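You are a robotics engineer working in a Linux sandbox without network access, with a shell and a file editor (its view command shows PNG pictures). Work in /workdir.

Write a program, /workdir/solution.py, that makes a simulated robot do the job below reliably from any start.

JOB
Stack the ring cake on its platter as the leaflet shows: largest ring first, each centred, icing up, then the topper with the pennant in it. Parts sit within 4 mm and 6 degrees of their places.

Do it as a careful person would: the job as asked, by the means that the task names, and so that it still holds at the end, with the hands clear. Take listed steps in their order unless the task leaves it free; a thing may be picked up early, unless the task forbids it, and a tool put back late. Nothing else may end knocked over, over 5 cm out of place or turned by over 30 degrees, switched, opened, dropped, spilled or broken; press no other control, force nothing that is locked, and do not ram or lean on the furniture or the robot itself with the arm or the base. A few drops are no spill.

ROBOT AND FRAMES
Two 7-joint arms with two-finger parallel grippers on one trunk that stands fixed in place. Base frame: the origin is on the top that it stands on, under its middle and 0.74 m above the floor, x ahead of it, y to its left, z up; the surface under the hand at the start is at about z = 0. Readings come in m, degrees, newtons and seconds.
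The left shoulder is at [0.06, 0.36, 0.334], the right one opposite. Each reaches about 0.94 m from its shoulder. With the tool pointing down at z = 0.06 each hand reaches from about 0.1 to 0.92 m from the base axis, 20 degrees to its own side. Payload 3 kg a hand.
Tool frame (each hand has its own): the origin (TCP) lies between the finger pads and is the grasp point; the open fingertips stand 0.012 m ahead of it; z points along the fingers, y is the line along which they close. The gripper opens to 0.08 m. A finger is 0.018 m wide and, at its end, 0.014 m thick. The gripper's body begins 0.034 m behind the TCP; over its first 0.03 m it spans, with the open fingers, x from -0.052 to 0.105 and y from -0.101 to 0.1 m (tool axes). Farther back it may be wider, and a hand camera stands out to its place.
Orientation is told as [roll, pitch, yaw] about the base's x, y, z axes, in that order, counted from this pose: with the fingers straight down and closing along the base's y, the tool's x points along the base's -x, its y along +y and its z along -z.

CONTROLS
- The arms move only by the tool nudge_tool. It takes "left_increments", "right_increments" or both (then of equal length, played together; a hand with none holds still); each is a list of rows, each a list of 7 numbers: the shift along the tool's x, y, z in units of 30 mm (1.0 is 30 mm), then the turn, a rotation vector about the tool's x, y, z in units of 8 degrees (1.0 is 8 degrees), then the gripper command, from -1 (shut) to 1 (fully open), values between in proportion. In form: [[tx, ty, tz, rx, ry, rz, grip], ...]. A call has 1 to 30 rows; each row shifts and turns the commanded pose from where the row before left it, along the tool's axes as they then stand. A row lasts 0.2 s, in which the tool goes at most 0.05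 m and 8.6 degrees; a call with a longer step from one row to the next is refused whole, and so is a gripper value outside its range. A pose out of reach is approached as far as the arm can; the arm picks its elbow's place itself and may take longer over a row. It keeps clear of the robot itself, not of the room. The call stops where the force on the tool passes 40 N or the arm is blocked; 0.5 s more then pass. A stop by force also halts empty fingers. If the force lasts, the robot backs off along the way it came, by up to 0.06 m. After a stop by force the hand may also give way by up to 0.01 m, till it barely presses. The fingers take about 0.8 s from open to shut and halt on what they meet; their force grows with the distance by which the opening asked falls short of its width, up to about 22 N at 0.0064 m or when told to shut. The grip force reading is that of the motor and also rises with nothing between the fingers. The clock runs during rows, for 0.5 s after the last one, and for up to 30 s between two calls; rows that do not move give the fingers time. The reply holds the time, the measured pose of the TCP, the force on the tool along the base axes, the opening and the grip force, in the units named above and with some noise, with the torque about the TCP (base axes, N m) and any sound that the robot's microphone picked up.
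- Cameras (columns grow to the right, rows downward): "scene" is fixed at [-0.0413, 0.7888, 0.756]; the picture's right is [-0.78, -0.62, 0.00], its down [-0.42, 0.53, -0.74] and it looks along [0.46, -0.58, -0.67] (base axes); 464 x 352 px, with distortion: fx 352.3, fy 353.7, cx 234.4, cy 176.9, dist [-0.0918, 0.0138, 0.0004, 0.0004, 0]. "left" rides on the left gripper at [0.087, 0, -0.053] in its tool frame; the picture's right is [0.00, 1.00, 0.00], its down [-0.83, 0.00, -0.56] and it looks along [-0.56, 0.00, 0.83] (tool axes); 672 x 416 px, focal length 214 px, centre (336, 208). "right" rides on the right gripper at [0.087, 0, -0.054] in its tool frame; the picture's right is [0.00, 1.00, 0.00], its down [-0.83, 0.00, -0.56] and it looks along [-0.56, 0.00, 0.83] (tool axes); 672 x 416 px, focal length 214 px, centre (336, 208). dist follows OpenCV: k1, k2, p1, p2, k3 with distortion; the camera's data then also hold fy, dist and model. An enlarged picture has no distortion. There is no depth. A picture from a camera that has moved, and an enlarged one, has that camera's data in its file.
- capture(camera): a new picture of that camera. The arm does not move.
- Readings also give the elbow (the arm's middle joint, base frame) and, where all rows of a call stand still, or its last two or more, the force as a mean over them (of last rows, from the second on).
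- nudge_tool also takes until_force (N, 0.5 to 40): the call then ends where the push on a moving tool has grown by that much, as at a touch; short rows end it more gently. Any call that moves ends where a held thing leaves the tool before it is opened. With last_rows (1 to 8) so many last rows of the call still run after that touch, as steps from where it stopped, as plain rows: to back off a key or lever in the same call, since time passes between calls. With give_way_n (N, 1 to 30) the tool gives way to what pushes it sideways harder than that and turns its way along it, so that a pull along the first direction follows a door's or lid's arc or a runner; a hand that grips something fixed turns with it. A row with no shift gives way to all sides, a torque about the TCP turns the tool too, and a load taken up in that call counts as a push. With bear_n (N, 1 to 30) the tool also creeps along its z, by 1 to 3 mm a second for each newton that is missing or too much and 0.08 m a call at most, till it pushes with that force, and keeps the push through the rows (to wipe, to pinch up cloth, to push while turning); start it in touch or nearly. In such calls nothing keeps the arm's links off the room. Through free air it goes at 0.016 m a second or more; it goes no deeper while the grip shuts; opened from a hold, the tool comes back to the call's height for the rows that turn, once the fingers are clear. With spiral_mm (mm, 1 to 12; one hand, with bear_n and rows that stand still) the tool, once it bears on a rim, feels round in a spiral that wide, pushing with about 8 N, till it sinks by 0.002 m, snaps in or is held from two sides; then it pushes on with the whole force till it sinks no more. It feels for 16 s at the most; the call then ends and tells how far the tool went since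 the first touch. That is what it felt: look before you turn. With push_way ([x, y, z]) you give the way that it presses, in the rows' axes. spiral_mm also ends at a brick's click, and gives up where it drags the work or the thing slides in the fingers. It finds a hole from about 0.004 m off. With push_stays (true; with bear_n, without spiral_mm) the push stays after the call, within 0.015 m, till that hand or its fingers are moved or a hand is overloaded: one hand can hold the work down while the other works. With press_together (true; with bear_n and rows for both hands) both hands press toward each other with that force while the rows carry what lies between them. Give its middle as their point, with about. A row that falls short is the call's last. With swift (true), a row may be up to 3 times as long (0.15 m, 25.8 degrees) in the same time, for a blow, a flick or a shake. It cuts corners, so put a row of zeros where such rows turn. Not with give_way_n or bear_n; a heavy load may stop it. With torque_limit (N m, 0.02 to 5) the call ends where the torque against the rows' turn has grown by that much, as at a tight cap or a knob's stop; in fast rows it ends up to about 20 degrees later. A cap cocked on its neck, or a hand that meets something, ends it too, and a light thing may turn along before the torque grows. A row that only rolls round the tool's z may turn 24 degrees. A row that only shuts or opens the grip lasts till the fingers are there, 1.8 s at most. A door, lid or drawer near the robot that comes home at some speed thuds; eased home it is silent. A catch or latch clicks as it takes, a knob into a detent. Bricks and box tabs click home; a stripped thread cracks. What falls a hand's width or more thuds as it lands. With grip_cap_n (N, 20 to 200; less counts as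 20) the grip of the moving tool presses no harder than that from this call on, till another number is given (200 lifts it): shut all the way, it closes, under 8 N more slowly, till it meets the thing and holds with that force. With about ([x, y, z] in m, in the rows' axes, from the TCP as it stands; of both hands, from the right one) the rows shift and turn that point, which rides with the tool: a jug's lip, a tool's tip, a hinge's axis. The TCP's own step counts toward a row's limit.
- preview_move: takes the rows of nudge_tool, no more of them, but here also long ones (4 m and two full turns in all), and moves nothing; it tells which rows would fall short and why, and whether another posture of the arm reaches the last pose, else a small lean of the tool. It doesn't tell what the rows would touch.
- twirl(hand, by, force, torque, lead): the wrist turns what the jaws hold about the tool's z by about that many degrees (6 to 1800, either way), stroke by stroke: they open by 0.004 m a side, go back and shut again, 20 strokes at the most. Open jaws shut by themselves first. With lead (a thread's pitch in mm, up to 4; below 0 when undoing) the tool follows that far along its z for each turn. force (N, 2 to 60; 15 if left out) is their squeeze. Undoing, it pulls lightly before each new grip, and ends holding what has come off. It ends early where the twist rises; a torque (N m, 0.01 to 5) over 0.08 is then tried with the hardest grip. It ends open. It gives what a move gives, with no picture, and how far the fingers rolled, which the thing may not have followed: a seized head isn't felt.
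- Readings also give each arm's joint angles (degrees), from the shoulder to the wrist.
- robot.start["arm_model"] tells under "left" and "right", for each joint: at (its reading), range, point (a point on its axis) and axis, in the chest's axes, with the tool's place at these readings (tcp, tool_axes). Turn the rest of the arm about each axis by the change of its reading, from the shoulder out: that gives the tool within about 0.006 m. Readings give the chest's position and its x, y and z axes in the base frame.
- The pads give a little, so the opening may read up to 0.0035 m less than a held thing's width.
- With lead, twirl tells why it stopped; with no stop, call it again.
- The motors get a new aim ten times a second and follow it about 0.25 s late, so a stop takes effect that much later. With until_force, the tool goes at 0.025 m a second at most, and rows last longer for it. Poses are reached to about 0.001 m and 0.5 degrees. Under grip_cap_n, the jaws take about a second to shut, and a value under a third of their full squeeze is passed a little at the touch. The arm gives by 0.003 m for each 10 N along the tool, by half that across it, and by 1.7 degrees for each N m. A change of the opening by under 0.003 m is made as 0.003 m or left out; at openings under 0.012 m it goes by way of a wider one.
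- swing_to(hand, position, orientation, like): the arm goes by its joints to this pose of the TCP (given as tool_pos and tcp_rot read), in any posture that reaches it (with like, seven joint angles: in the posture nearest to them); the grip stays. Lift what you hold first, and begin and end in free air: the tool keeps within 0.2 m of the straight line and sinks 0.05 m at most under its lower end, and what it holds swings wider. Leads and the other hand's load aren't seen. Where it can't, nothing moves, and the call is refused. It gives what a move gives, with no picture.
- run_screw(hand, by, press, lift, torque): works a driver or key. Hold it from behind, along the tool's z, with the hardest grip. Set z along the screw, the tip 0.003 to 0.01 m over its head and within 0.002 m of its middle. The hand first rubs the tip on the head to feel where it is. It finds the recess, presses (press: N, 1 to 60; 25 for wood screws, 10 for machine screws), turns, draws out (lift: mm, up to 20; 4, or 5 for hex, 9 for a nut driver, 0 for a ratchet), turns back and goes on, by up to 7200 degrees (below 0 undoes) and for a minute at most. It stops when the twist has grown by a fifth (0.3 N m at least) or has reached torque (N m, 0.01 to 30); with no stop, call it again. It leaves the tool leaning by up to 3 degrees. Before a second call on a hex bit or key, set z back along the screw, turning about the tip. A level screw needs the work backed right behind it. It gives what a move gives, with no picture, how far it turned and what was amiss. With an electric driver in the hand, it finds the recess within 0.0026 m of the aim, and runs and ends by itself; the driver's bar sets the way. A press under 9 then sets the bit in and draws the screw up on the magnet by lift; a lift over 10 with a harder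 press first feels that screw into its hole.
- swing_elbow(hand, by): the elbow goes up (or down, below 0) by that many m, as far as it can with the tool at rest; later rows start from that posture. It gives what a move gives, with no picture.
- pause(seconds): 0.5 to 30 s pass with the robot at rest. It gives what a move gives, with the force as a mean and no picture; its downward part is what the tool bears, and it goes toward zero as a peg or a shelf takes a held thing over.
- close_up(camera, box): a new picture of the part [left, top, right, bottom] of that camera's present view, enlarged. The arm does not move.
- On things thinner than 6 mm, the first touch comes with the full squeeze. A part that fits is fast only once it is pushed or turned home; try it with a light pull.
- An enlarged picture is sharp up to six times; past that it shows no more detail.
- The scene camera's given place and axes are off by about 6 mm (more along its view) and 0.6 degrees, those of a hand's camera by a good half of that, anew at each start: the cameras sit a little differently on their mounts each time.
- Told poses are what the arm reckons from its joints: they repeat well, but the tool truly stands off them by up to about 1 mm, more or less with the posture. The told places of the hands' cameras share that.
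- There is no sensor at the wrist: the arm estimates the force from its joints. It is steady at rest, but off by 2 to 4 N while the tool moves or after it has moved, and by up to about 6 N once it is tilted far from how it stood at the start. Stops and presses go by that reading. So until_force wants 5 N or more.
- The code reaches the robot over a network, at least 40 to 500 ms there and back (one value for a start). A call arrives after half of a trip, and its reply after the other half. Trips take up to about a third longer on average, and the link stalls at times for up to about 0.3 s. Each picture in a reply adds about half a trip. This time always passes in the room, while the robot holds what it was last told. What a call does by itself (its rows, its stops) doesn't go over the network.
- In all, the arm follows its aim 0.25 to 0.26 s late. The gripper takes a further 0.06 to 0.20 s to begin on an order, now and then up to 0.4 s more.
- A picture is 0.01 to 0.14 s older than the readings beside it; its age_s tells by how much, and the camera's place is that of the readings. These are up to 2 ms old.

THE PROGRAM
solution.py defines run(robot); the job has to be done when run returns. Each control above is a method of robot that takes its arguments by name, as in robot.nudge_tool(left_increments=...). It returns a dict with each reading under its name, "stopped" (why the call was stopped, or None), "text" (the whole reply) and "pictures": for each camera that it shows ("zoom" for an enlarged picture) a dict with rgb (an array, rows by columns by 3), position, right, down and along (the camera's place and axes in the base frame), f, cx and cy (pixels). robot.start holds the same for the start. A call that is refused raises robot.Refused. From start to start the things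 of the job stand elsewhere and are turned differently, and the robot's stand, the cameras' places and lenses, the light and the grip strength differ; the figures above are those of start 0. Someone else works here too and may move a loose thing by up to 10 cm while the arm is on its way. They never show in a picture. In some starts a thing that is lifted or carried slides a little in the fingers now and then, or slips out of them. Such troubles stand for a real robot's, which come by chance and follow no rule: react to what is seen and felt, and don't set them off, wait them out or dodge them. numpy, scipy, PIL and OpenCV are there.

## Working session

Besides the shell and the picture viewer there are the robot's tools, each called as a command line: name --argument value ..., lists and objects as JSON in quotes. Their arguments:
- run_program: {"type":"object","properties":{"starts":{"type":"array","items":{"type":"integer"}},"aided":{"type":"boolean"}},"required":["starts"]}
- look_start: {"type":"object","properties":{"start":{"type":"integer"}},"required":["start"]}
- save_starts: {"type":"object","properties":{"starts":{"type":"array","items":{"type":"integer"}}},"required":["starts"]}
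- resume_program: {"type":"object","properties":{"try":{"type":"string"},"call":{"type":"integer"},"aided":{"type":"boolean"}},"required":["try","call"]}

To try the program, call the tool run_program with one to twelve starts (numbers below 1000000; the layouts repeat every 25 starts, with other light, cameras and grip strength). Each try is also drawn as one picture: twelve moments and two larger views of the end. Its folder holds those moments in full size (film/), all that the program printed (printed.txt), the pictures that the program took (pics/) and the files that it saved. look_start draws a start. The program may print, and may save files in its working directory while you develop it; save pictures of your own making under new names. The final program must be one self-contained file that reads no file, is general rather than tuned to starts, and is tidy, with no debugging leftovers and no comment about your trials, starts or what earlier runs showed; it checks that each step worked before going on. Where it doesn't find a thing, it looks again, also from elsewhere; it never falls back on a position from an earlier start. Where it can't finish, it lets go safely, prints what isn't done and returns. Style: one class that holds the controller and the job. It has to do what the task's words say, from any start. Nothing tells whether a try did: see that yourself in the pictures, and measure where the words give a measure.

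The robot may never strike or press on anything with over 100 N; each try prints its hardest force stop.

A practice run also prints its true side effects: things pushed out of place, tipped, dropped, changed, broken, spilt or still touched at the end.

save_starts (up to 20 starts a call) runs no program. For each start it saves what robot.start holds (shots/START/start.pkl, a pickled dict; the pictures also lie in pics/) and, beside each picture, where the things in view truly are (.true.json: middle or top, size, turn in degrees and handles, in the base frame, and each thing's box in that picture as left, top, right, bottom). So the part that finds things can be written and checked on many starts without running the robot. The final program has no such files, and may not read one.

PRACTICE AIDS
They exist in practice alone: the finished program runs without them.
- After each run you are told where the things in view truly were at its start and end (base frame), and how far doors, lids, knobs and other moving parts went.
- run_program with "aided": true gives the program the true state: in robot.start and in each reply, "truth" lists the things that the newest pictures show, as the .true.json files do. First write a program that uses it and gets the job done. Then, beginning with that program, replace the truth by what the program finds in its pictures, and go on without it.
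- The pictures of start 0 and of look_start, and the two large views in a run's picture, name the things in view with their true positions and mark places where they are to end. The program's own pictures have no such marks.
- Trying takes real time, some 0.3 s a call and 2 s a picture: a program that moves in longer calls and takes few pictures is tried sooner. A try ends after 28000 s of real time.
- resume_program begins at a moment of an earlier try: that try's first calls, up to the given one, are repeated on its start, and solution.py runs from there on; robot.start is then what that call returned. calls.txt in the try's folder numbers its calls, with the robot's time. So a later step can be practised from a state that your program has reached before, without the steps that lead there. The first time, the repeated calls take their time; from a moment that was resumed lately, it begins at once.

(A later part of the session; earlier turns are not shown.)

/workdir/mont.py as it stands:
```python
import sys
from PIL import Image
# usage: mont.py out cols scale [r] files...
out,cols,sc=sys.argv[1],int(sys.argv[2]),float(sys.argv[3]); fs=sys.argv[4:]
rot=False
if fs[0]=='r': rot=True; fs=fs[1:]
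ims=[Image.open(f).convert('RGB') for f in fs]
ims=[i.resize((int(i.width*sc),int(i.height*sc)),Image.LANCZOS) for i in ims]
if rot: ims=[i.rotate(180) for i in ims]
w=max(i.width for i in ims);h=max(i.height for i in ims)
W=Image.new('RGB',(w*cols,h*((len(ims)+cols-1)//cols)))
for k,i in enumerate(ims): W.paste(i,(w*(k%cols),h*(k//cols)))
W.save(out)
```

View /workdir/m0.png

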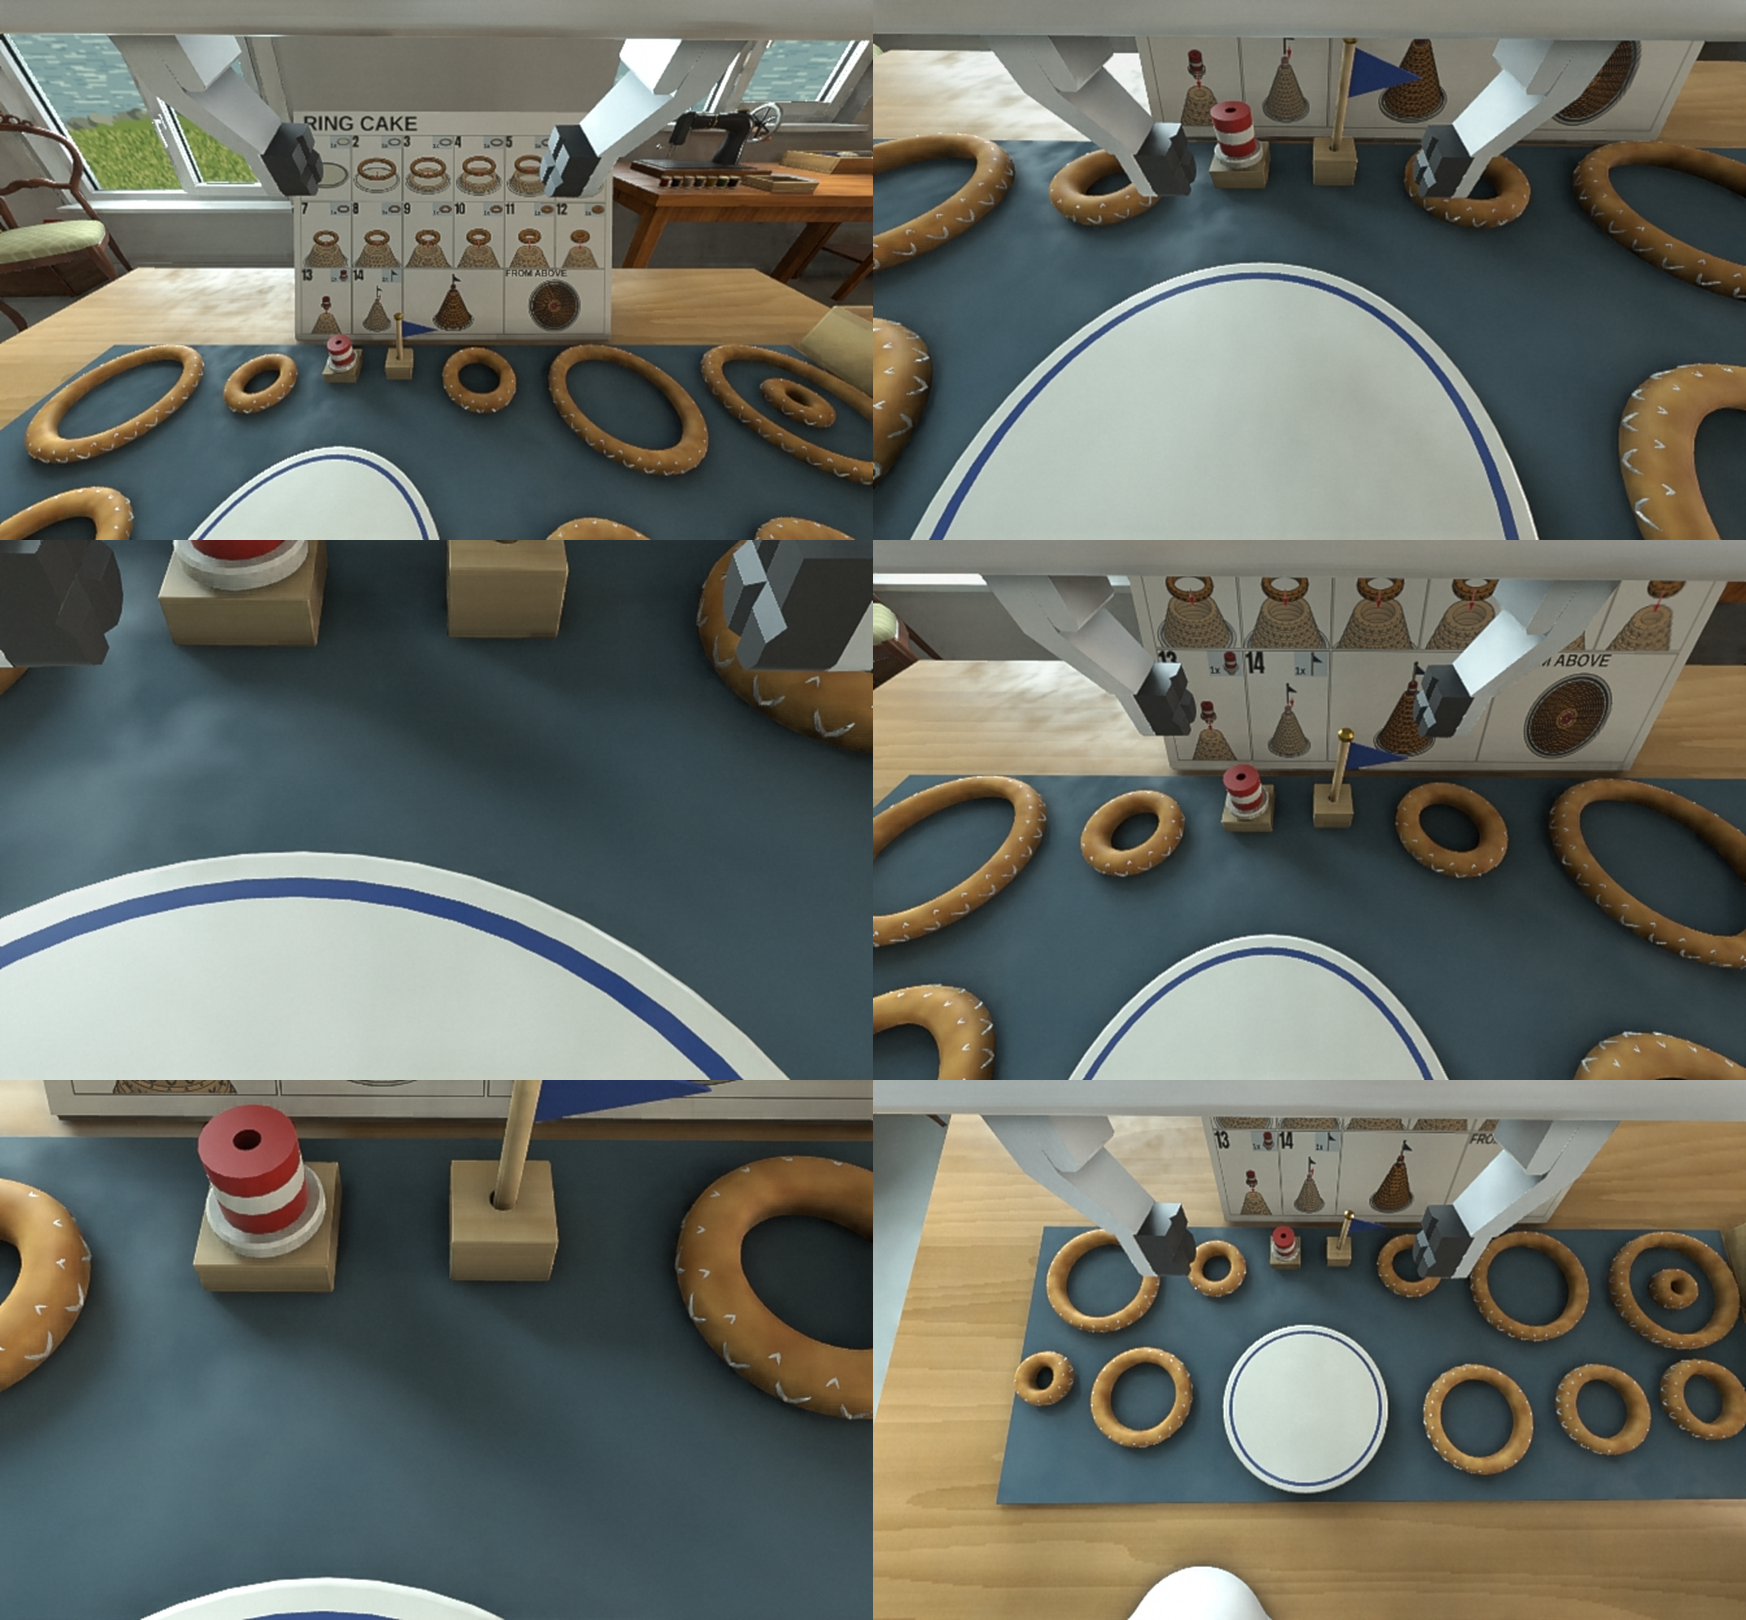

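View /workdir/m1.png

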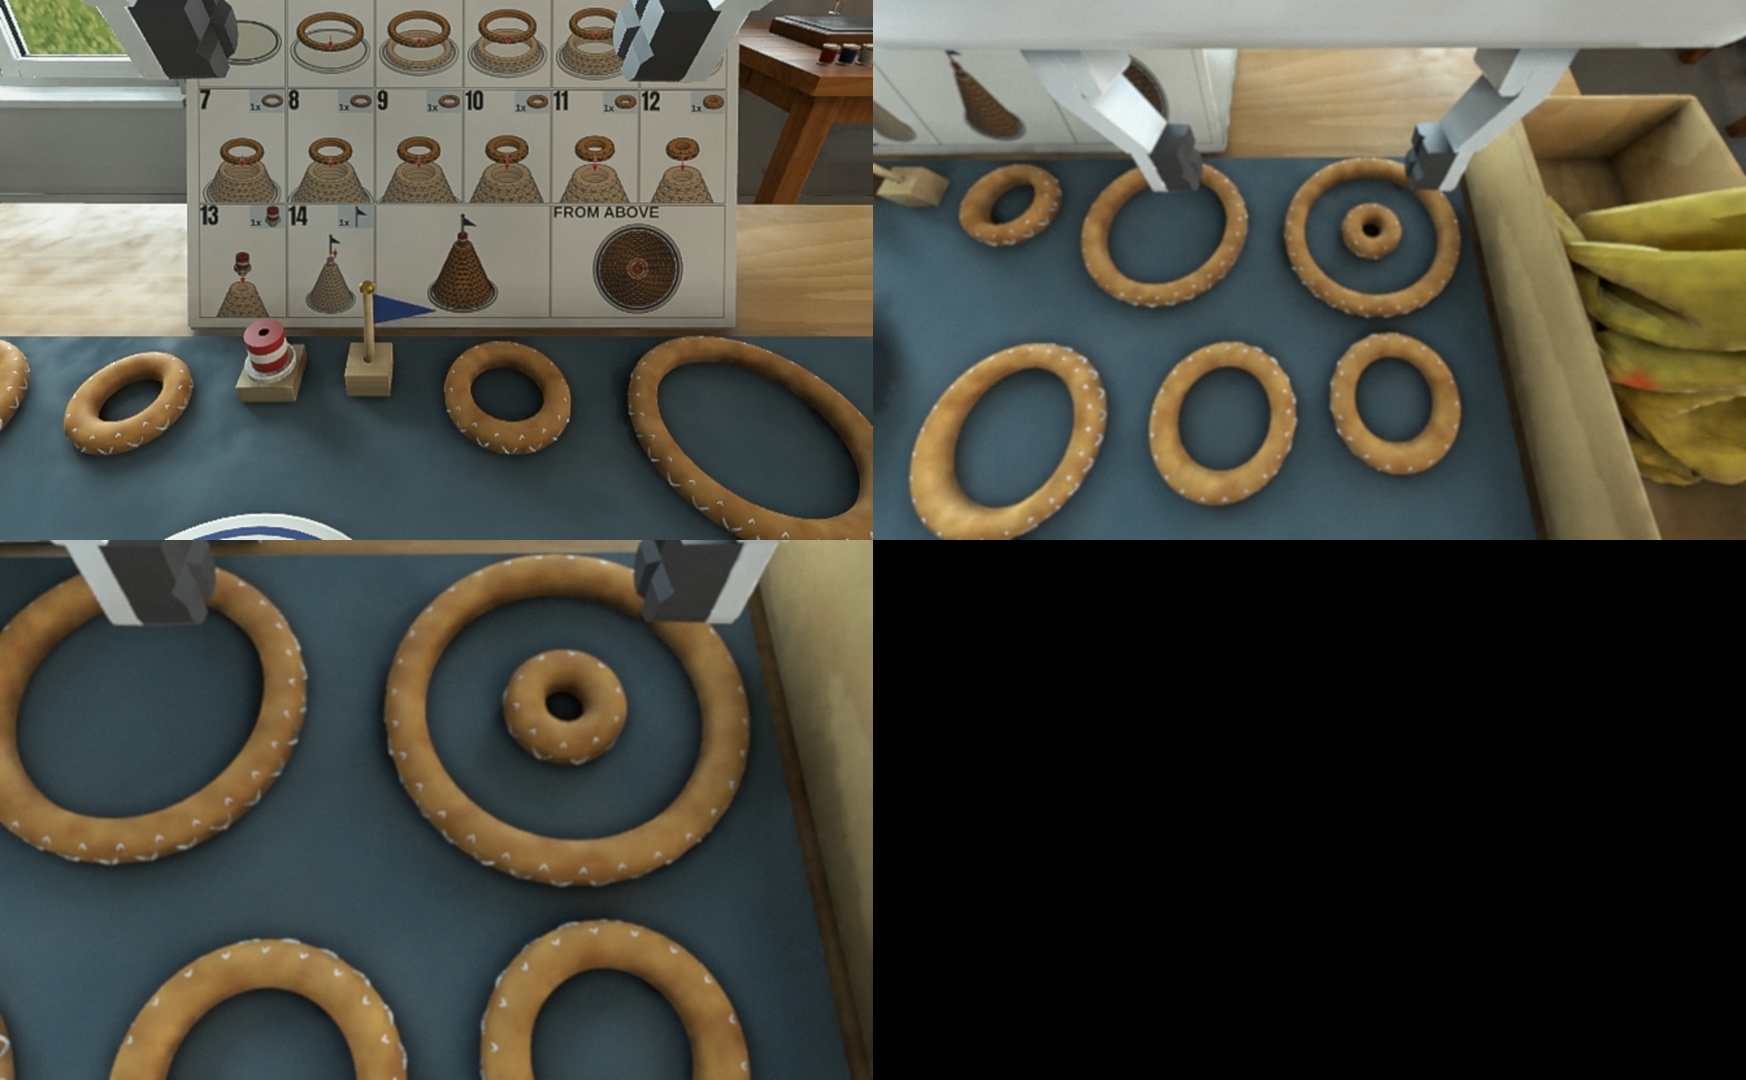

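```bash
cd /workdir; cat > dev0.py <<'E'
import numpy as np, pickle
from scipy.spatial.transform import Rotation as Rot
R0=np.diag([-1.,1,-1])
def rot(r=0,p=0,y=0): return Rot.from_euler('xyz',[r,p,y],degrees=True).as_matrix()@R0
class C:
    def __init__(s,robot):
        s.robot=robot; s.last=robot.start; s.grip={'left':1.,'right':1.}; s.n=0
        s.cmd={h:s.pose(h) for h in ('left','right')}
    def pose(s,h): return np.array(s.last[h+'_tool_pos']),rot(*s.last[h+'_tcp_rot'])
    def rows(s,h,p,R=None,step=0.04,hold=0):
        p0,Ra=s.pose(h); p=np.array(p,float)
        if R is None: R=Ra
        rv=Rot.from_matrix(Ra.T@R).as_rotvec()
        n=int(max(1,np.ceil(np.linalg.norm(p-p0)/step),np.ceil(np.degrees(np.linalg.norm(rv))/8)))
        rows=[]
        for i in range(n):
            Ri=Ra@Rot.from_rotvec(rv*i/n).as_matrix()
            rows.append([*(Ri.T@(p-p0)/n/0.03),*(np.degrees(rv)/n/8),s.grip[h]])
        rows+=[[0]*6+[s.grip[h]]]*hold
        return [[float(v) for v in r] for r in rows]
    def show(s,h,tag=''):
        l=s.last
        print(tag,l[h+'_tool_pos'],l[h+'_tcp_rot'],'F',l[h+'_wrist_force'],'w',l[h+'_gripper_width'],l[h+'_gripper_force'],l['stopped'],l['time'])
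    def move(s,h,p,R=None,step=0.04,hold=0,q=False,**kw):
        s.last=s.robot.nudge_tool(**{h+'_increments':s.rows(h,p,R,step,hold)},**kw)
        if not q: s.show(h,'move %s'%np.round(p,4))
    def setw(s,h,w,n=1,**kw):
        s.grip[h]=w/0.04-1
        s.last=s.robot.nudge_tool(**{h+'_increments':[[0]*6+[s.grip[h]]]*n},**kw); s.show(h,'grip %.4f'%w)
    def pause(s,h,t=0.5):
        s.last=s.robot.pause(seconds=t); s.show(h,'pause')
E
cat > solution.py <<'E'
import sys; sys.path.insert(0,'/workdir')
from dev0 import *
def run(robot):
    c=C(robot); h='left'
    c.move('right',[0.40,-0.5,0.35],rot(0,0,0))
    c.move(h,[0.40,0.15,0.20],rot(0,-20,0)); c.pause(h); c.pause(h)
    c.move(h,[0.47,0.13,0.12],rot(0,-45,0)); c.setw(h,0.08); c.pause(h)
    robot.capture(camera='left')
    robot.close_up(camera='left',box=[200,120,480,290])
    c.move(h,[0.40,0.15,0.20],rot(0,0,0),hold=2); c.pause(h)
    r=robot.preview_move(left_increments=c.rows(h,[0.2,0.3,0.02],rot(),step=0.1)); print(r)
    r=robot.preview_move(left_increments=c.rows(h,[0.44,-0.2,0.02],rot(0,0,-90),step=0.1)); print(r)
    c.setw(h,0.045)
    c.move(h,[0.44,-0.139,0.12],rot(),hold=2)
    c.move(h,[0.44,-0.139,0.03],rot(),hold=2)
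    c.move(h,[0.44,-0.139,0.0185],rot(),hold=2)
    robot.capture(camera='left')
    for w in [0.026,0.022,0.019,0.016,0.013,0.010]:
        c.setw(h,w,2)
    robot.capture(camera='left')
    c.move(h,[0.44,-0.139,0.06],rot(),step=0.02,hold=2)
    r=robot.capture(camera='left'); print([t for t in r['truth'] if t.get('size',[0])[0]==0.15])
    c.move(h,[0.30,0.316,0.06],rot(),step=0.03,hold=2)
    r=robot.capture(camera='left'); print([t for t in r['truth'] if t.get('size',[0])[0]==0.15])
    c.move(h,[0.30,0.316,0.045],rot(),step=0.02,hold=2)
    c.move(h,[0.30,0.316,0.030],rot(),step=0.002,until_force=5); print(c.last['text'].split('left_')[0])
    c.pause(h)
    r=robot.capture(camera='left'); print([t for t in r['truth'] if t.get('size',[0])[0]==0.15])
    c.setw(h,0.03,2)
    c.move(h,[0.30,0.316,0.10],rot(),step=0.02,hold=2)
    r=robot.capture(camera='left'); print([t for t in r['truth'] if t.get('size',[0])[0]==0.15])
E
```

```text
(no output)
```

run_program --starts '[0]' --aided true

```text
start 0: the program ran to its end; ended at 45 s after 36 calls; force stops 0; side effects: none; picture: runs/004_start0/film.png
truly, at the start (base frame, m): almond cake ring middle [0.44, -0.205, 0.012], turned -90.0 degrees; almond cake ring middle [0.445, -0.025, 0.012], turned -90.0 degrees; almond cake ring middle [0.45, 0.495, 0.012], turned -90.0 degrees; almond cake ring middle [0.285, 0.055, 0.012], turned -90.0 degrees; almond cake ring middle [0.31, 0.435, 0.012], turned -90.0 degrees; almond cake ring middle [0.295, -0.09, 0.012], turned -90.0 degrees; almond cake ring middle [0.306, -0.211, 0.012], turned 1.0 degrees; almond cake ring middle [0.47, 0.12, 0.012], turned -90.0 degrees; almond cake ring middle [0.465, 0.36, 0.012], turned -90.0 degrees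; almond cake ring middle [0.33, 0.548, 0.012], turned -90.0 degrees; almond cake ring middle [0.44, -0.205, 0.012], turned -90.0 degrees; striped cake topper middle [0.485, 0.275, 0.029], turned -90.0 degrees; cake pennant middle [0.485, 0.19, 0.046], turned -90.0 degrees; ring cake leaflet middle [0.63, 0.145, 0.133], turned -90.0 degrees; cake platter middle [0.3, 0.25, 0.015], turned -90.0 degrees; pastry board middle [0.36, 0.145, 0.013], turned -90.0 degrees
truly, at the end (base frame, m): almond cake ring middle [0.3, 0.249, 0.032], turned -90.0 degrees; almond cake ring middle [0.445, -0.025, 0.012], turned -90.0 degrees; almond cake ring middle [0.45, 0.495, 0.012], turned -90.0 degrees; almond cake ring middle [0.285, 0.055, 0.012], turned -90.0 degrees; almond cake ring middle [0.31, 0.435, 0.012], turned -90.0 degrees; almond cake ring middle [0.295, -0.09, 0.012], turned -90.0 degrees; almond cake ring middle [0.306, -0.211, 0.012], turned 1.0 degrees; almond cake ring middle [0.47, 0.12, 0.012], turned -90.0 degrees; almond cake ring middle [0.465, 0.36, 0.012], turned -90.0 degrees; almond cake ring middle [0.33, 0.548, 0.012], turned -90.0 degrees; almond cake ring middle [0.44, -0.205, 0.012], turned -90.0 degrees; striped cake topper middle [0.485, 0.275, 0.029], turned -90.0 degrees; cake pennant middle [0.485, 0.19, 0.046], turned -90.0 degrees; cake platter middle [0.3, 0.25, 0.015], turned -90.0 degrees; pastry board middle [0.36, 0.145, 0.013], turned -90.0 degrees; yellow t-shirt middle [0.356, -0.375, 0.045], its own corners (two of the hem, then the upper outer ends) [[0.354, -0.438, 0.007], [0.351, -0.386, 0.006], [0.452, -0.319, 0.006], [0.273, -0.424, 0.006]], the middle of its top edge [0.38, -0.322, 0.021], 16% lying open
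0.3998, 0.1503, 0.1991] [-0.3, -0.2, 0.2] F [-0.3, 1.7, -1.5] w 0.045 0.1 None 17.3
move [ 0.44  -0.139  0.12 ] [0.4393, -0.139, 0.1192] [0.2, 0.1, -0.1] F [0.0, 3.1, -1.7] w 0.045 0.0 None 19.9
move [ 0.44  -0.139  0.03 ] [0.4397, -0.1382, 0.0297] [0.0, 0.0, 0.0] F [-0.1, 1.4, -1.2] w 0.045 0.1 None 21.6
move [ 0.44   -0.139   0.0185] [0.4405, -0.1392, 0.0187] [0.0, 0.1, 0.0] F [-0.2, 1.4, -1.3] w 0.045 0.1 None 22.8
grip 0.0260 [0.4404, -0.1392, 0.0186] [0.0, 0.1, 0.0] F [-0.2, 1.4, -1.3] w 0.026 0.0 None 24.4
grip 0.0220 [0.4404, -0.1392, 0.0185] [0.0, 0.1, 0.0] F [-0.2, 1.3, -1.3] w 0.022 0.1 None 25.4
grip 0.0190 [0.4404, -0.1392, 0.0185] [0.0, 0.1, 0.0] F [-0.2, 1.2, -1.3] w 0.019 0.0 None 26.4
grip 0.0160 [0.4404, -0.1391, 0.0185] [0.0, 0.1, -0.1] F [-0.3, 1.6, -1.2] w 0.0163 0.9 None 27.4
grip 0.0130 [0.4404, -0.1392, 0.0184] [0.0, 0.1, -0.1] F [-0.2, 1.0, -1.3] w 0.015 8.3 None 28.6
grip 0.0100 [0.4403, -0.1391, 0.0188] [0.1, 0.1, 0.0] F [-0.4, 1.7, -1.6] w 0.0135 11.4 None 29.8
move [ 0.44  -0.139  0.06 ] [0.4403, -0.139, 0.0597] [-0.1, -0.2, -0.1] F [1.2, 2.7, -1.6] w 0.0127 10.4 None 31.6
[{'name': 'almond cake ring', 'centre': [0.44, -0.206, 0.053], 'size': [0.15, 0.15, 0.013], 'yaw': -90.0, 'tilt': 0, 'foot_top_z': [0.046, 0.06]}]
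move [0.3   0.316 0.06 ] [0.299, 0.3154, 0.0615] [0.2, 0.0, 0.3] F [1.8, 1.5, -2.5] w 0.0127 10.6 None 38.1
[{'name': 'almond cake ring', 'centre': [0.3, 0.248, 0.054], 'size': [0.15, 0.15, 0.013], 'yaw': -89.0, 'tilt': 1, 'foot_top_z': [0.046, 0.061]}]
move [0.3   0.316 0.045] [0.2998, 0.3161, 0.0442] [-0.3, 0.1, -0.2] F [1.0, 0.0, -2.6] w 0.0127 10.4 None 39.5
move [0.3   0.316 0.03 ] [0.3003, 0.3162, 0.0383] [-0.3, 0.1, -0.3] F [0.7, 1.2, -0.7] w 0.0127 10.4 stopped in row 5 (left hand): the force on the tool changed by as much as was asked; the commanded pose now lies on the row's line, as far along as the tool got 41.1
time: 41.1

pause [0.3003, 0.3162, 0.0384] [-0.3, 0.0, -0.2] F [0.8, 1.2, -0.6] w 0.0127 10.8 None 42.2
[{'name': 'almond cake ring', 'centre': [0.3, 0.249, 0.032], 'size': [0.15, 0.15, 0.013], 'yaw': -90.0, 'tilt': 0, 'foot_top_z': [0.025, 0.038]}]
grip 0.0300 [0.3003, 0.3162, 0.0383] [-0.3, 0.0, -0.2] F [0.8, 1.2, -0.7] w 0.0296 0.1 None 43.6
move [0.3   0.316 0.1  ] [0.3009, 0.3153, 0.0705] [0.3, 0.0, 0.0] F [-0.9, -0.4, -1.9] w 0.0296 0.0 None 44.8
[{'name': 'almond cake ring', 'centre': [0.3, 0.249, 0.032], 'size': [0.15, 0.15, 0.013], 'yaw': -90.0, 'tilt': 0, 'foot_top_z': [0.025, 0.038]}]
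```

```bash
cd /workdir; head -16 runs/004_start0/printed.txt | cut -c1-700; p=runs/004_start0/pics; ls $p | grep png; python3 mont.py m0.png 2 1.2 r $(ls $p/*.png | grep -v 000_ | sed -n '1,3p;5p;7p;8p')
```

```text
move [ 0.4  -0.5   0.35] [0.3987, -0.4997, 0.3495] [0.0, 0.0, 0.1] F [-0.4, 0.7, -1.9] w 0.08 0.2 None 3.6
move [0.4  0.15 0.2 ] [0.3992, 0.1501, 0.2002] [-0.2, -19.8, 0.0] F [-2.1, 2.5, -2.6] w 0.08 0.1 None 6.2
pause [0.3995, 0.1502, 0.2001] [-0.1, -19.9, 0.1] F [-2.0, 2.0, -3.0] w 0.08 0.0 None 7.3
pause [0.3995, 0.1502, 0.2001] [-0.1, -19.9, 0.0] F [-2.1, 2.0, -3.0] w 0.08 0.0 None 8.4
move [0.47 0.13 0.12] [0.4704, 0.1304, 0.1206] [0.2, -44.8, 0.0] F [0.5, 3.4, -2.6] w 0.08 0.2 None 10.1
grip 0.0800 [0.4703, 0.1305, 0.1204] [0.3, -44.9, -0.2] F [0.0, 3.5, -2.8] w 0.08 0.0 None 10.9
pause [0.4703, 0.1305, 0.1204] [0.3, -44.9, -0.2] F [0.2, 3.6, -2.8] w 0.08 0.1 None 12.0
move [0.4  0.15 0.2 ] [0.3996, 0.1504, 0.1989] [-0.3, -0.1, 0.2] F [-0.3, 1.8, -1.4] w 0.08 0.2 None 14.8
pause [0.3998, 0.1503, 0.1991] [-0.3, -0.2, 0.2] F [-0.3, 1.7, -1.4] w 0.08 0.2 None 15.9
{'stopped': None, 'text': 'left hand would fall short: row 3, 4 (row 3: joint 4 at its end (1 is at the shoulder); short by 0.053 m and 0.0 degrees; no clear posture reaches the last pose from here)', 'left hand would fall short': 'row 3, 4 (row 3: joint 4 at its end (1 is at the shoulder); short by 0.053 m and 0.0 degrees; no clear posture reaches the last pose from here)', 'truth': [{'name': 'almond cake ring', 'centre': [0.44, -0.205, 0.012], 'size': [0.15, 0.15, 0.013], 'yaw': -90.0, 'tilt': 0, 'foot_top_z': [0.005, 0.018]}, {'name': 'almond cake ring', 'centre': [0.445, -0.025, 0.012], 'size': [0.14, 0.14, 0.013], 'yaw': -90.0, 'tilt': 0, 'foot_top_z': [0.005, 0.018]}, {'name': 'almond 
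{'stopped': None, 'text': 'every row is in reach', 'every row is in reach': '', 'truth': [{'name': 'almond cake ring', 'centre': [0.44, -0.205, 0.012], 'size': [0.15, 0.15, 0.013], 'yaw': -90.0, 'tilt': 0, 'foot_top_z': [0.005, 0.018]}, {'name': 'almond cake ring', 'centre': [0.445, -0.025, 0.012], 'size': [0.14, 0.14, 0.013], 'yaw': -90.0, 'tilt': 0, 'foot_top_z': [0.005, 0.018]}, {'name': 'almond cake ring', 'centre': [0.45, 0.495, 0.012], 'size': [0.13, 0.13, 0.013], 'yaw': -90.0, 'tilt': 0, 'foot_top_z': [0.005, 0.018]}, {'name': 'almond cake ring', 'centre': [0.285, 0.055, 0.012], 'size': [0.12, 0.12, 0.013], 'yaw': -90.0, 'tilt': 0, 'foot_top_z': [0.005, 0.018]}, {'name': 'almond cake 
grip 0.0450 [0.3998, 0.1503, 0.1991] [-0.3, -0.2, 0.2] F [-0.3, 1.7, -1.5] w 0.045 0.1 None 17.3
move [ 0.44  -0.139  0.12 ] [0.4393, -0.139, 0.1192] [0.2, 0.1, -0.1] F [0.0, 3.1, -1.7] w 0.045 0.0 None 19.9
move [ 0.44  -0.139  0.03 ] [0.4397, -0.1382, 0.0297] [0.0, 0.0, 0.0] F [-0.1, 1.4, -1.2] w 0.045 0.1 None 21.6
move [ 0.44   -0.139   0.0185] [0.4405, -0.1392, 0.0187] [0.0, 0.1, 0.0] F [-0.2, 1.4, -1.3] w 0.045 0.1 None 22.8
grip 0.0260 [0.4404, -0.1392, 0.0186] [0.0, 0.1, 0.0] F [-0.2, 1.4, -1.3] w 0.026 0.0 None 24.4
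000_left.png
000_right.png
000_scene.png
010_left.png
011_zoom.png
022_left.png
030_left.png
032_left.png
035_left.png
039_left.png
043_left.png
```

View /workdir/m0.png

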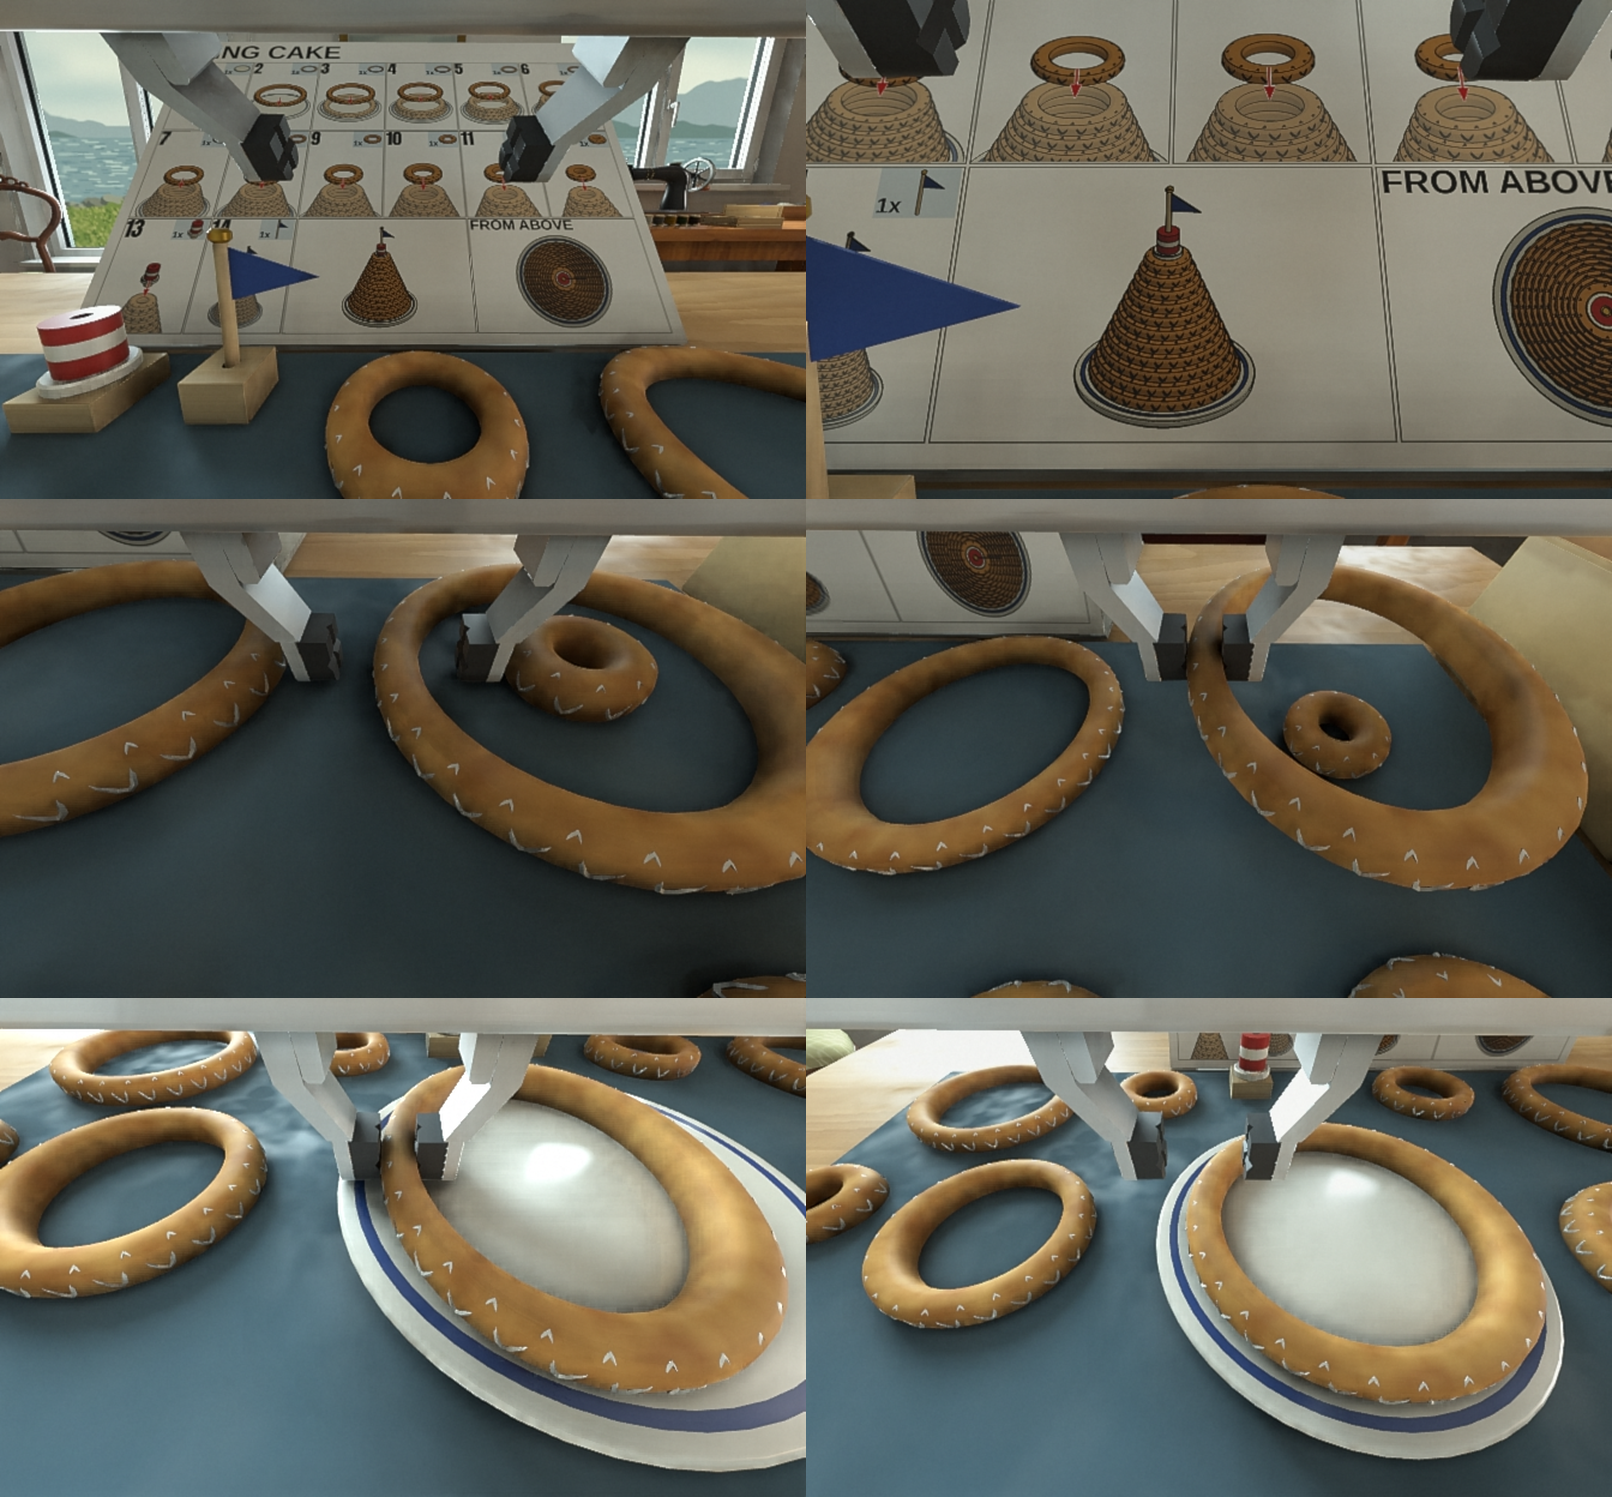

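```bash
cd /workdir; cat >> dev0.py <<'E'
def proj(pic,P):
    d=np.array(P)-pic['position']; z=d@pic['along']
    return np.array([pic['cx']+pic['f']*(d@pic['right'])/z, pic['cy']+pic['f']*(d@pic['down'])/z])
class Rec:
    def __init__(s,robot): s.robot=robot; s.d={}
    def cap(s,name,h):
        r=s.robot.capture(camera=h); s.d[name]=r['pictures'][h]; s.d[name]['truth']=r.get('truth'); s.lastp=r['pictures'][h]; return r
    def zoom(s,name,h,P,k=6):
        u,v=proj(s.lastp,P); w,hh=336/k,208/k
        r=s.robot.close_up(camera=h,box=[float(u-w),float(v-hh),float(u+w),float(v+hh)]); s.d[name]=r['pictures']['zoom']; print(name,r['text'],s.d[name]['f'])
    def save(s,f): pickle.dump(s.d,open(f,'wb'))
E
cat > solution.py <<'E'
import sys; sys.path.insert(0,'/workdir')
from dev0 import *
def run(robot):
    c=C(robot); h='left'; R=Rec(robot)
    c.move('right',[0.35,-0.55,0.38],rot(0,0,0))
    for i,(p,r) in enumerate([([0.36,0.35,0.25],(0,25,0)),([0.36,0.15,0.22],(0,0,-90)),([0.36,0.15,0.22],(0,0,0)),([0.36,0.15,0.22],(0,0,90)),([0.36,-0.1,0.22],(0,25,0)),([0.40,0.1,0.12],(0,0,0)),([0.36,0.30,0.10],(0,0,0))]):
        c.move(h,p,rot(*r),hold=2); R.cap('s%d'%i,h)
    c.move(h,[0.43,0.23,0.10],rot(0,-40,0),hold=2); R.cap('low',h)
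    R.zoom('low_top',h,[0.485,0.275,0.03],4); R.zoom('low_pen',h,[0.485,0.18,0.055],2)
    c.move(h,[0.47,0.25,0.13],rot(0,10,0),hold=2); R.cap('hi',h)
    R.zoom('hi_top',h,[0.485,0.275,0.04],6); R.zoom('hi_pen',h,[0.485,0.19,0.03],6)
    c.move(h,[0.30,0.42,0.08],rot(0,-35,-90)[...],hold=2) if 0 else None
    c.move(h,[0.32,0.40,0.16],rot(0,0,-90),hold=2)
    c.move(h,[0.32,0.38,0.10],Rot.from_euler('z',-90,degrees=True).as_matrix()@rot(0,-35,0),hold=2); R.cap('plat',h)
    R.zoom('plat_z',h,[0.3,0.33,0.02],3)
    c.move(h,[0.40,0.25,0.2],rot(0,0,0),hold=2)
    c.setw(h,0.02,2)
    c.move('right',[0.40,-0.10,0.22],Rot.from_euler('z',90,degrees=True).as_matrix()@rot(0,-45,0),hold=2); R.cap('hand_side','right')
    R.zoom('hand_side_z','right',[0.38,0.25,0.25],3)
    c.move(h,[0.40,0.25,0.2],rot(0,0,-90),hold=2); R.cap('hand_front','right')
    R.zoom('hand_front_z','right',[0.40,0.25,0.25],3);R.zoom('hand_front_zz','right',[0.40,0.25,0.21],6)
    R.save('d0.pkl')
    # small-step behaviour
    for d in [(0.0003,0,0)]*3+[(-0.0003,0,0)]*3+[(0,0.0003,0)]*3+[(0,-0.0003,0)]*3+[(0,0,-0.001)]*4+[(0,0,0.001)]*2:
        p,Ra=c.pose(h); c.move(h,p+d,Ra)
E
```

```text
(no output)
```

run_program --starts '[0]'

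```text
start 0: the program ran to its end; ended at 67 s after 54 calls; force stops 0; side effects: none; picture: runs/005_start0/film.png
truly, at the start (base frame, m): almond cake ring middle [0.44, -0.205, 0.012], turned -90.0 degrees; almond cake ring middle [0.445, -0.025, 0.012], turned -90.0 degrees; almond cake ring middle [0.45, 0.495, 0.012], turned -90.0 degrees; almond cake ring middle [0.285, 0.055, 0.012], turned -90.0 degrees; almond cake ring middle [0.31, 0.435, 0.012], turned -90.0 degrees; almond cake ring middle [0.295, -0.09, 0.012], turned -90.0 degrees; almond cake ring middle [0.306, -0.211, 0.012], turned 1.0 degrees; almond cake ring middle [0.47, 0.12, 0.012], turned -90.0 degrees; almond cake ring middle [0.465, 0.36, 0.012], turned -90.0 degrees; almond cake ring middle [0.33, 0.548, 0.012], turned -90.0 degrees; almond cake ring middle [0.44, -0.205, 0.012], turned -90.0 degrees; striped cake topper middle [0.485, 0.275, 0.029], turned -90.0 degrees; cake pennant middle [0.485, 0.19, 0.046], turned -90.0 degrees; ring cake leaflet middle [0.63, 0.145, 0.133], turned -90.0 degrees; cake platter middle [0.3, 0.25, 0.015], turned -90.0 degrees; pastry board middle [0.36, 0.145, 0.013], turned -90.0 degrees
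truly, at the end (base frame, m): almond cake ring middle [0.44, -0.205, 0.012], turned -90.0 degrees; almond cake ring middle [0.445, -0.025, 0.012], turned -90.0 degrees; almond cake ring middle [0.45, 0.495, 0.012], turned -90.0 degrees; almond cake ring middle [0.285, 0.055, 0.012], turned -90.0 degrees; almond cake ring middle [0.31, 0.435, 0.012], turned -90.0 degrees; almond cake ring middle [0.295, -0.09, 0.012], turned -90.0 degrees; almond cake ring middle [0.306, -0.211, 0.012], turned 1.0 degrees; almond cake ring middle [0.47, 0.12, 0.012], turned -90.0 degrees; almond cake ring middle [0.465, 0.36, 0.012], turned -90.0 degrees; almond cake ring middle [0.33, 0.548, 0.012], turned -90.0 degrees; almond cake ring middle [0.44, -0.205, 0.012], turned -90.0 degrees; striped cake topper middle [0.485, 0.275, 0.029], turned -90.0 degrees; cake pennant middle [0.485, 0.19, 0.046], turned -90.0 degrees; cake platter middle [0.3, 0.25, 0.015], turned -90.0 degrees; pastry board middle [0.36, 0.145, 0.013], turned -90.0 degrees; ring cake leaflet middle [0.63, 0.145, 0.133], turned -90.0 degrees
[0.4, 2.1, 0.4] w 0.0199 0.1 None 43.7
move [ 0.4  -0.1   0.22] [0.4001, -0.1007, 0.2197] [-0.3, -45.0, 90.0] F [2.8, 2.2, -0.9] w 0.08 0.0 None 48.0
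hand_side_z 3.00 times; it has an f, cx and cy of its own 642.1
move [0.4  0.25 0.2 ] [0.4007, 0.2499, 0.2006] [0.0, -0.2, -89.7] F [0.3, 0.8, -0.1] w 0.0199 0.0 None 51.8
hand_front_z 3.00 times; it has an f, cx and cy of its own 642.1
hand_front_zz 5.99 times; it has an f, cx and cy of its own 1283.4
move [0.401  0.2499 0.2006] [0.4007, 0.2499, 0.2006] [0.0, -0.2, -89.7] F [0.4, 0.7, -0.2] w 0.0199 0.0 None 53.1
move [0.401  0.2499 0.2006] [0.4007, 0.2499, 0.2006] [0.0, -0.2, -89.7] F [0.4, 0.8, -0.1] w 0.0199 0.0 None 54.0
move [0.401  0.2499 0.2006] [0.4007, 0.2499, 0.2006] [0.0, -0.2, -89.7] F [0.4, 0.8, -0.2] w 0.0199 0.0 None 54.8
move [0.4004 0.2499 0.2006] [0.4007, 0.2499, 0.2006] [0.0, -0.2, -89.7] F [0.4, 0.8, -0.1] w 0.0199 0.0 None 55.6
move [0.4004 0.2499 0.2006] [0.4007, 0.2499, 0.2006] [0.0, -0.2, -89.7] F [0.4, 0.8, -0.1] w 0.0199 0.1 None 56.4
move [0.4004 0.2499 0.2006] [0.4007, 0.2499, 0.2006] [0.0, -0.2, -89.7] F [0.5, 0.7, -0.1] w 0.0199 0.1 None 57.2
move [0.4007 0.2502 0.2006] [0.4007, 0.2499, 0.2006] [0.0, -0.2, -89.7] F [0.5, 0.8, -0.1] w 0.0199 0.1 None 58.0
move [0.4007 0.2502 0.2006] [0.4007, 0.2499, 0.2006] [0.0, -0.2, -89.7] F [0.5, 0.7, -0.2] w 0.0199 0.1 None 58.8
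move [0.4007 0.2502 0.2006] [0.4007, 0.2499, 0.2006] [0.0, -0.2, -89.7] F [0.5, 0.8, -0.1] w 0.0199 0.1 None 59.7
move [0.4007 0.2496 0.2006] [0.4007, 0.2499, 0.2006] [0.0, -0.2, -89.7] F [0.5, 0.8, -0.2] w 0.0199 0.0 None 60.5
move [0.4007 0.2496 0.2006] [0.4007, 0.2499, 0.2006] [0.0, -0.2, -89.7] F [0.4, 0.8, -0.1] w 0.0199 0.2 None 61.3
move [0.4007 0.2496 0.2006] [0.4007, 0.2499, 0.2006] [0.0, -0.2, -89.7] F [0.4, 0.8, -0.1] w 0.0199 0.1 None 62.1
move [0.4007 0.2499 0.1996] [0.4006, 0.2499, 0.1994] [0.0, -0.2, -89.7] F [0.4, 0.8, 0.0] w 0.0199 0.0 None 62.9
move [0.4006 0.2499 0.1984] [0.4007, 0.25, 0.1982] [0.0, -0.2, -89.7] F [0.8, 0.9, 0.8] w 0.0199 0.1 None 63.7
move [0.4007 0.25   0.1972] [0.4006, 0.2499, 0.1974] [0.0, -0.2, -89.7] F [0.8, 0.9, 0.6] w 0.0199 0.0 None 64.5
move [0.4006 0.2499 0.1964] [0.4005, 0.2498, 0.1965] [0.0, -0.2, -89.7] F [0.4, 1.0, 0.2] w 0.0199 0.1 None 65.4
move [0.4005 0.2498 0.1975] [0.4008, 0.2501, 0.1973] [0.0, -0.2, -89.7] F [0.3, 1.0, -0.2] w 0.0199 0.0 None 66.2
move [0.4008 0.2501 0.1983] [0.4006, 0.2499, 0.1983] [0.0, -0.2, -89.7] F [0.6, 0.2, -1.2] w 0.0199 0.2 None 67.0
```

```bash
cd /workdir; ls runs/005_start0; cp runs/005_start0/d0.pkl . 2>/dev/null; cat > vw.py <<'E'
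import pickle,sys,numpy as np
from PIL import Image
d=pickle.load(open(sys.argv[1],'rb')); cols=int(sys.argv[2]); sc=float(sys.argv[3]); ks=sys.argv[4:]
ims=[Image.fromarray(d[k]['rgb']) for k in ks]
ims=[i.resize((int(i.width*sc),int(i.height*sc)),Image.LANCZOS).rotate(180) for i in ims]
w=max(i.width for i in ims);h=max(i.height for i in ims)
W=Image.new('RGB',(w*cols,h*((len(ims)+cols-1)//cols)))
for k,i in enumerate(ims): W.paste(i,(w*(k%cols),h*(k//cols)))
W.save('m0.png')
E
python3 vw.py d0.pkl 2 1.1 low_top low_pen hi_top hi_pen plat_z hand_side_z hand_front_z hand_front_zz
```

```text
calls.txt
d0.pkl
film
film.png
pics
printed.txt
solution.py
```

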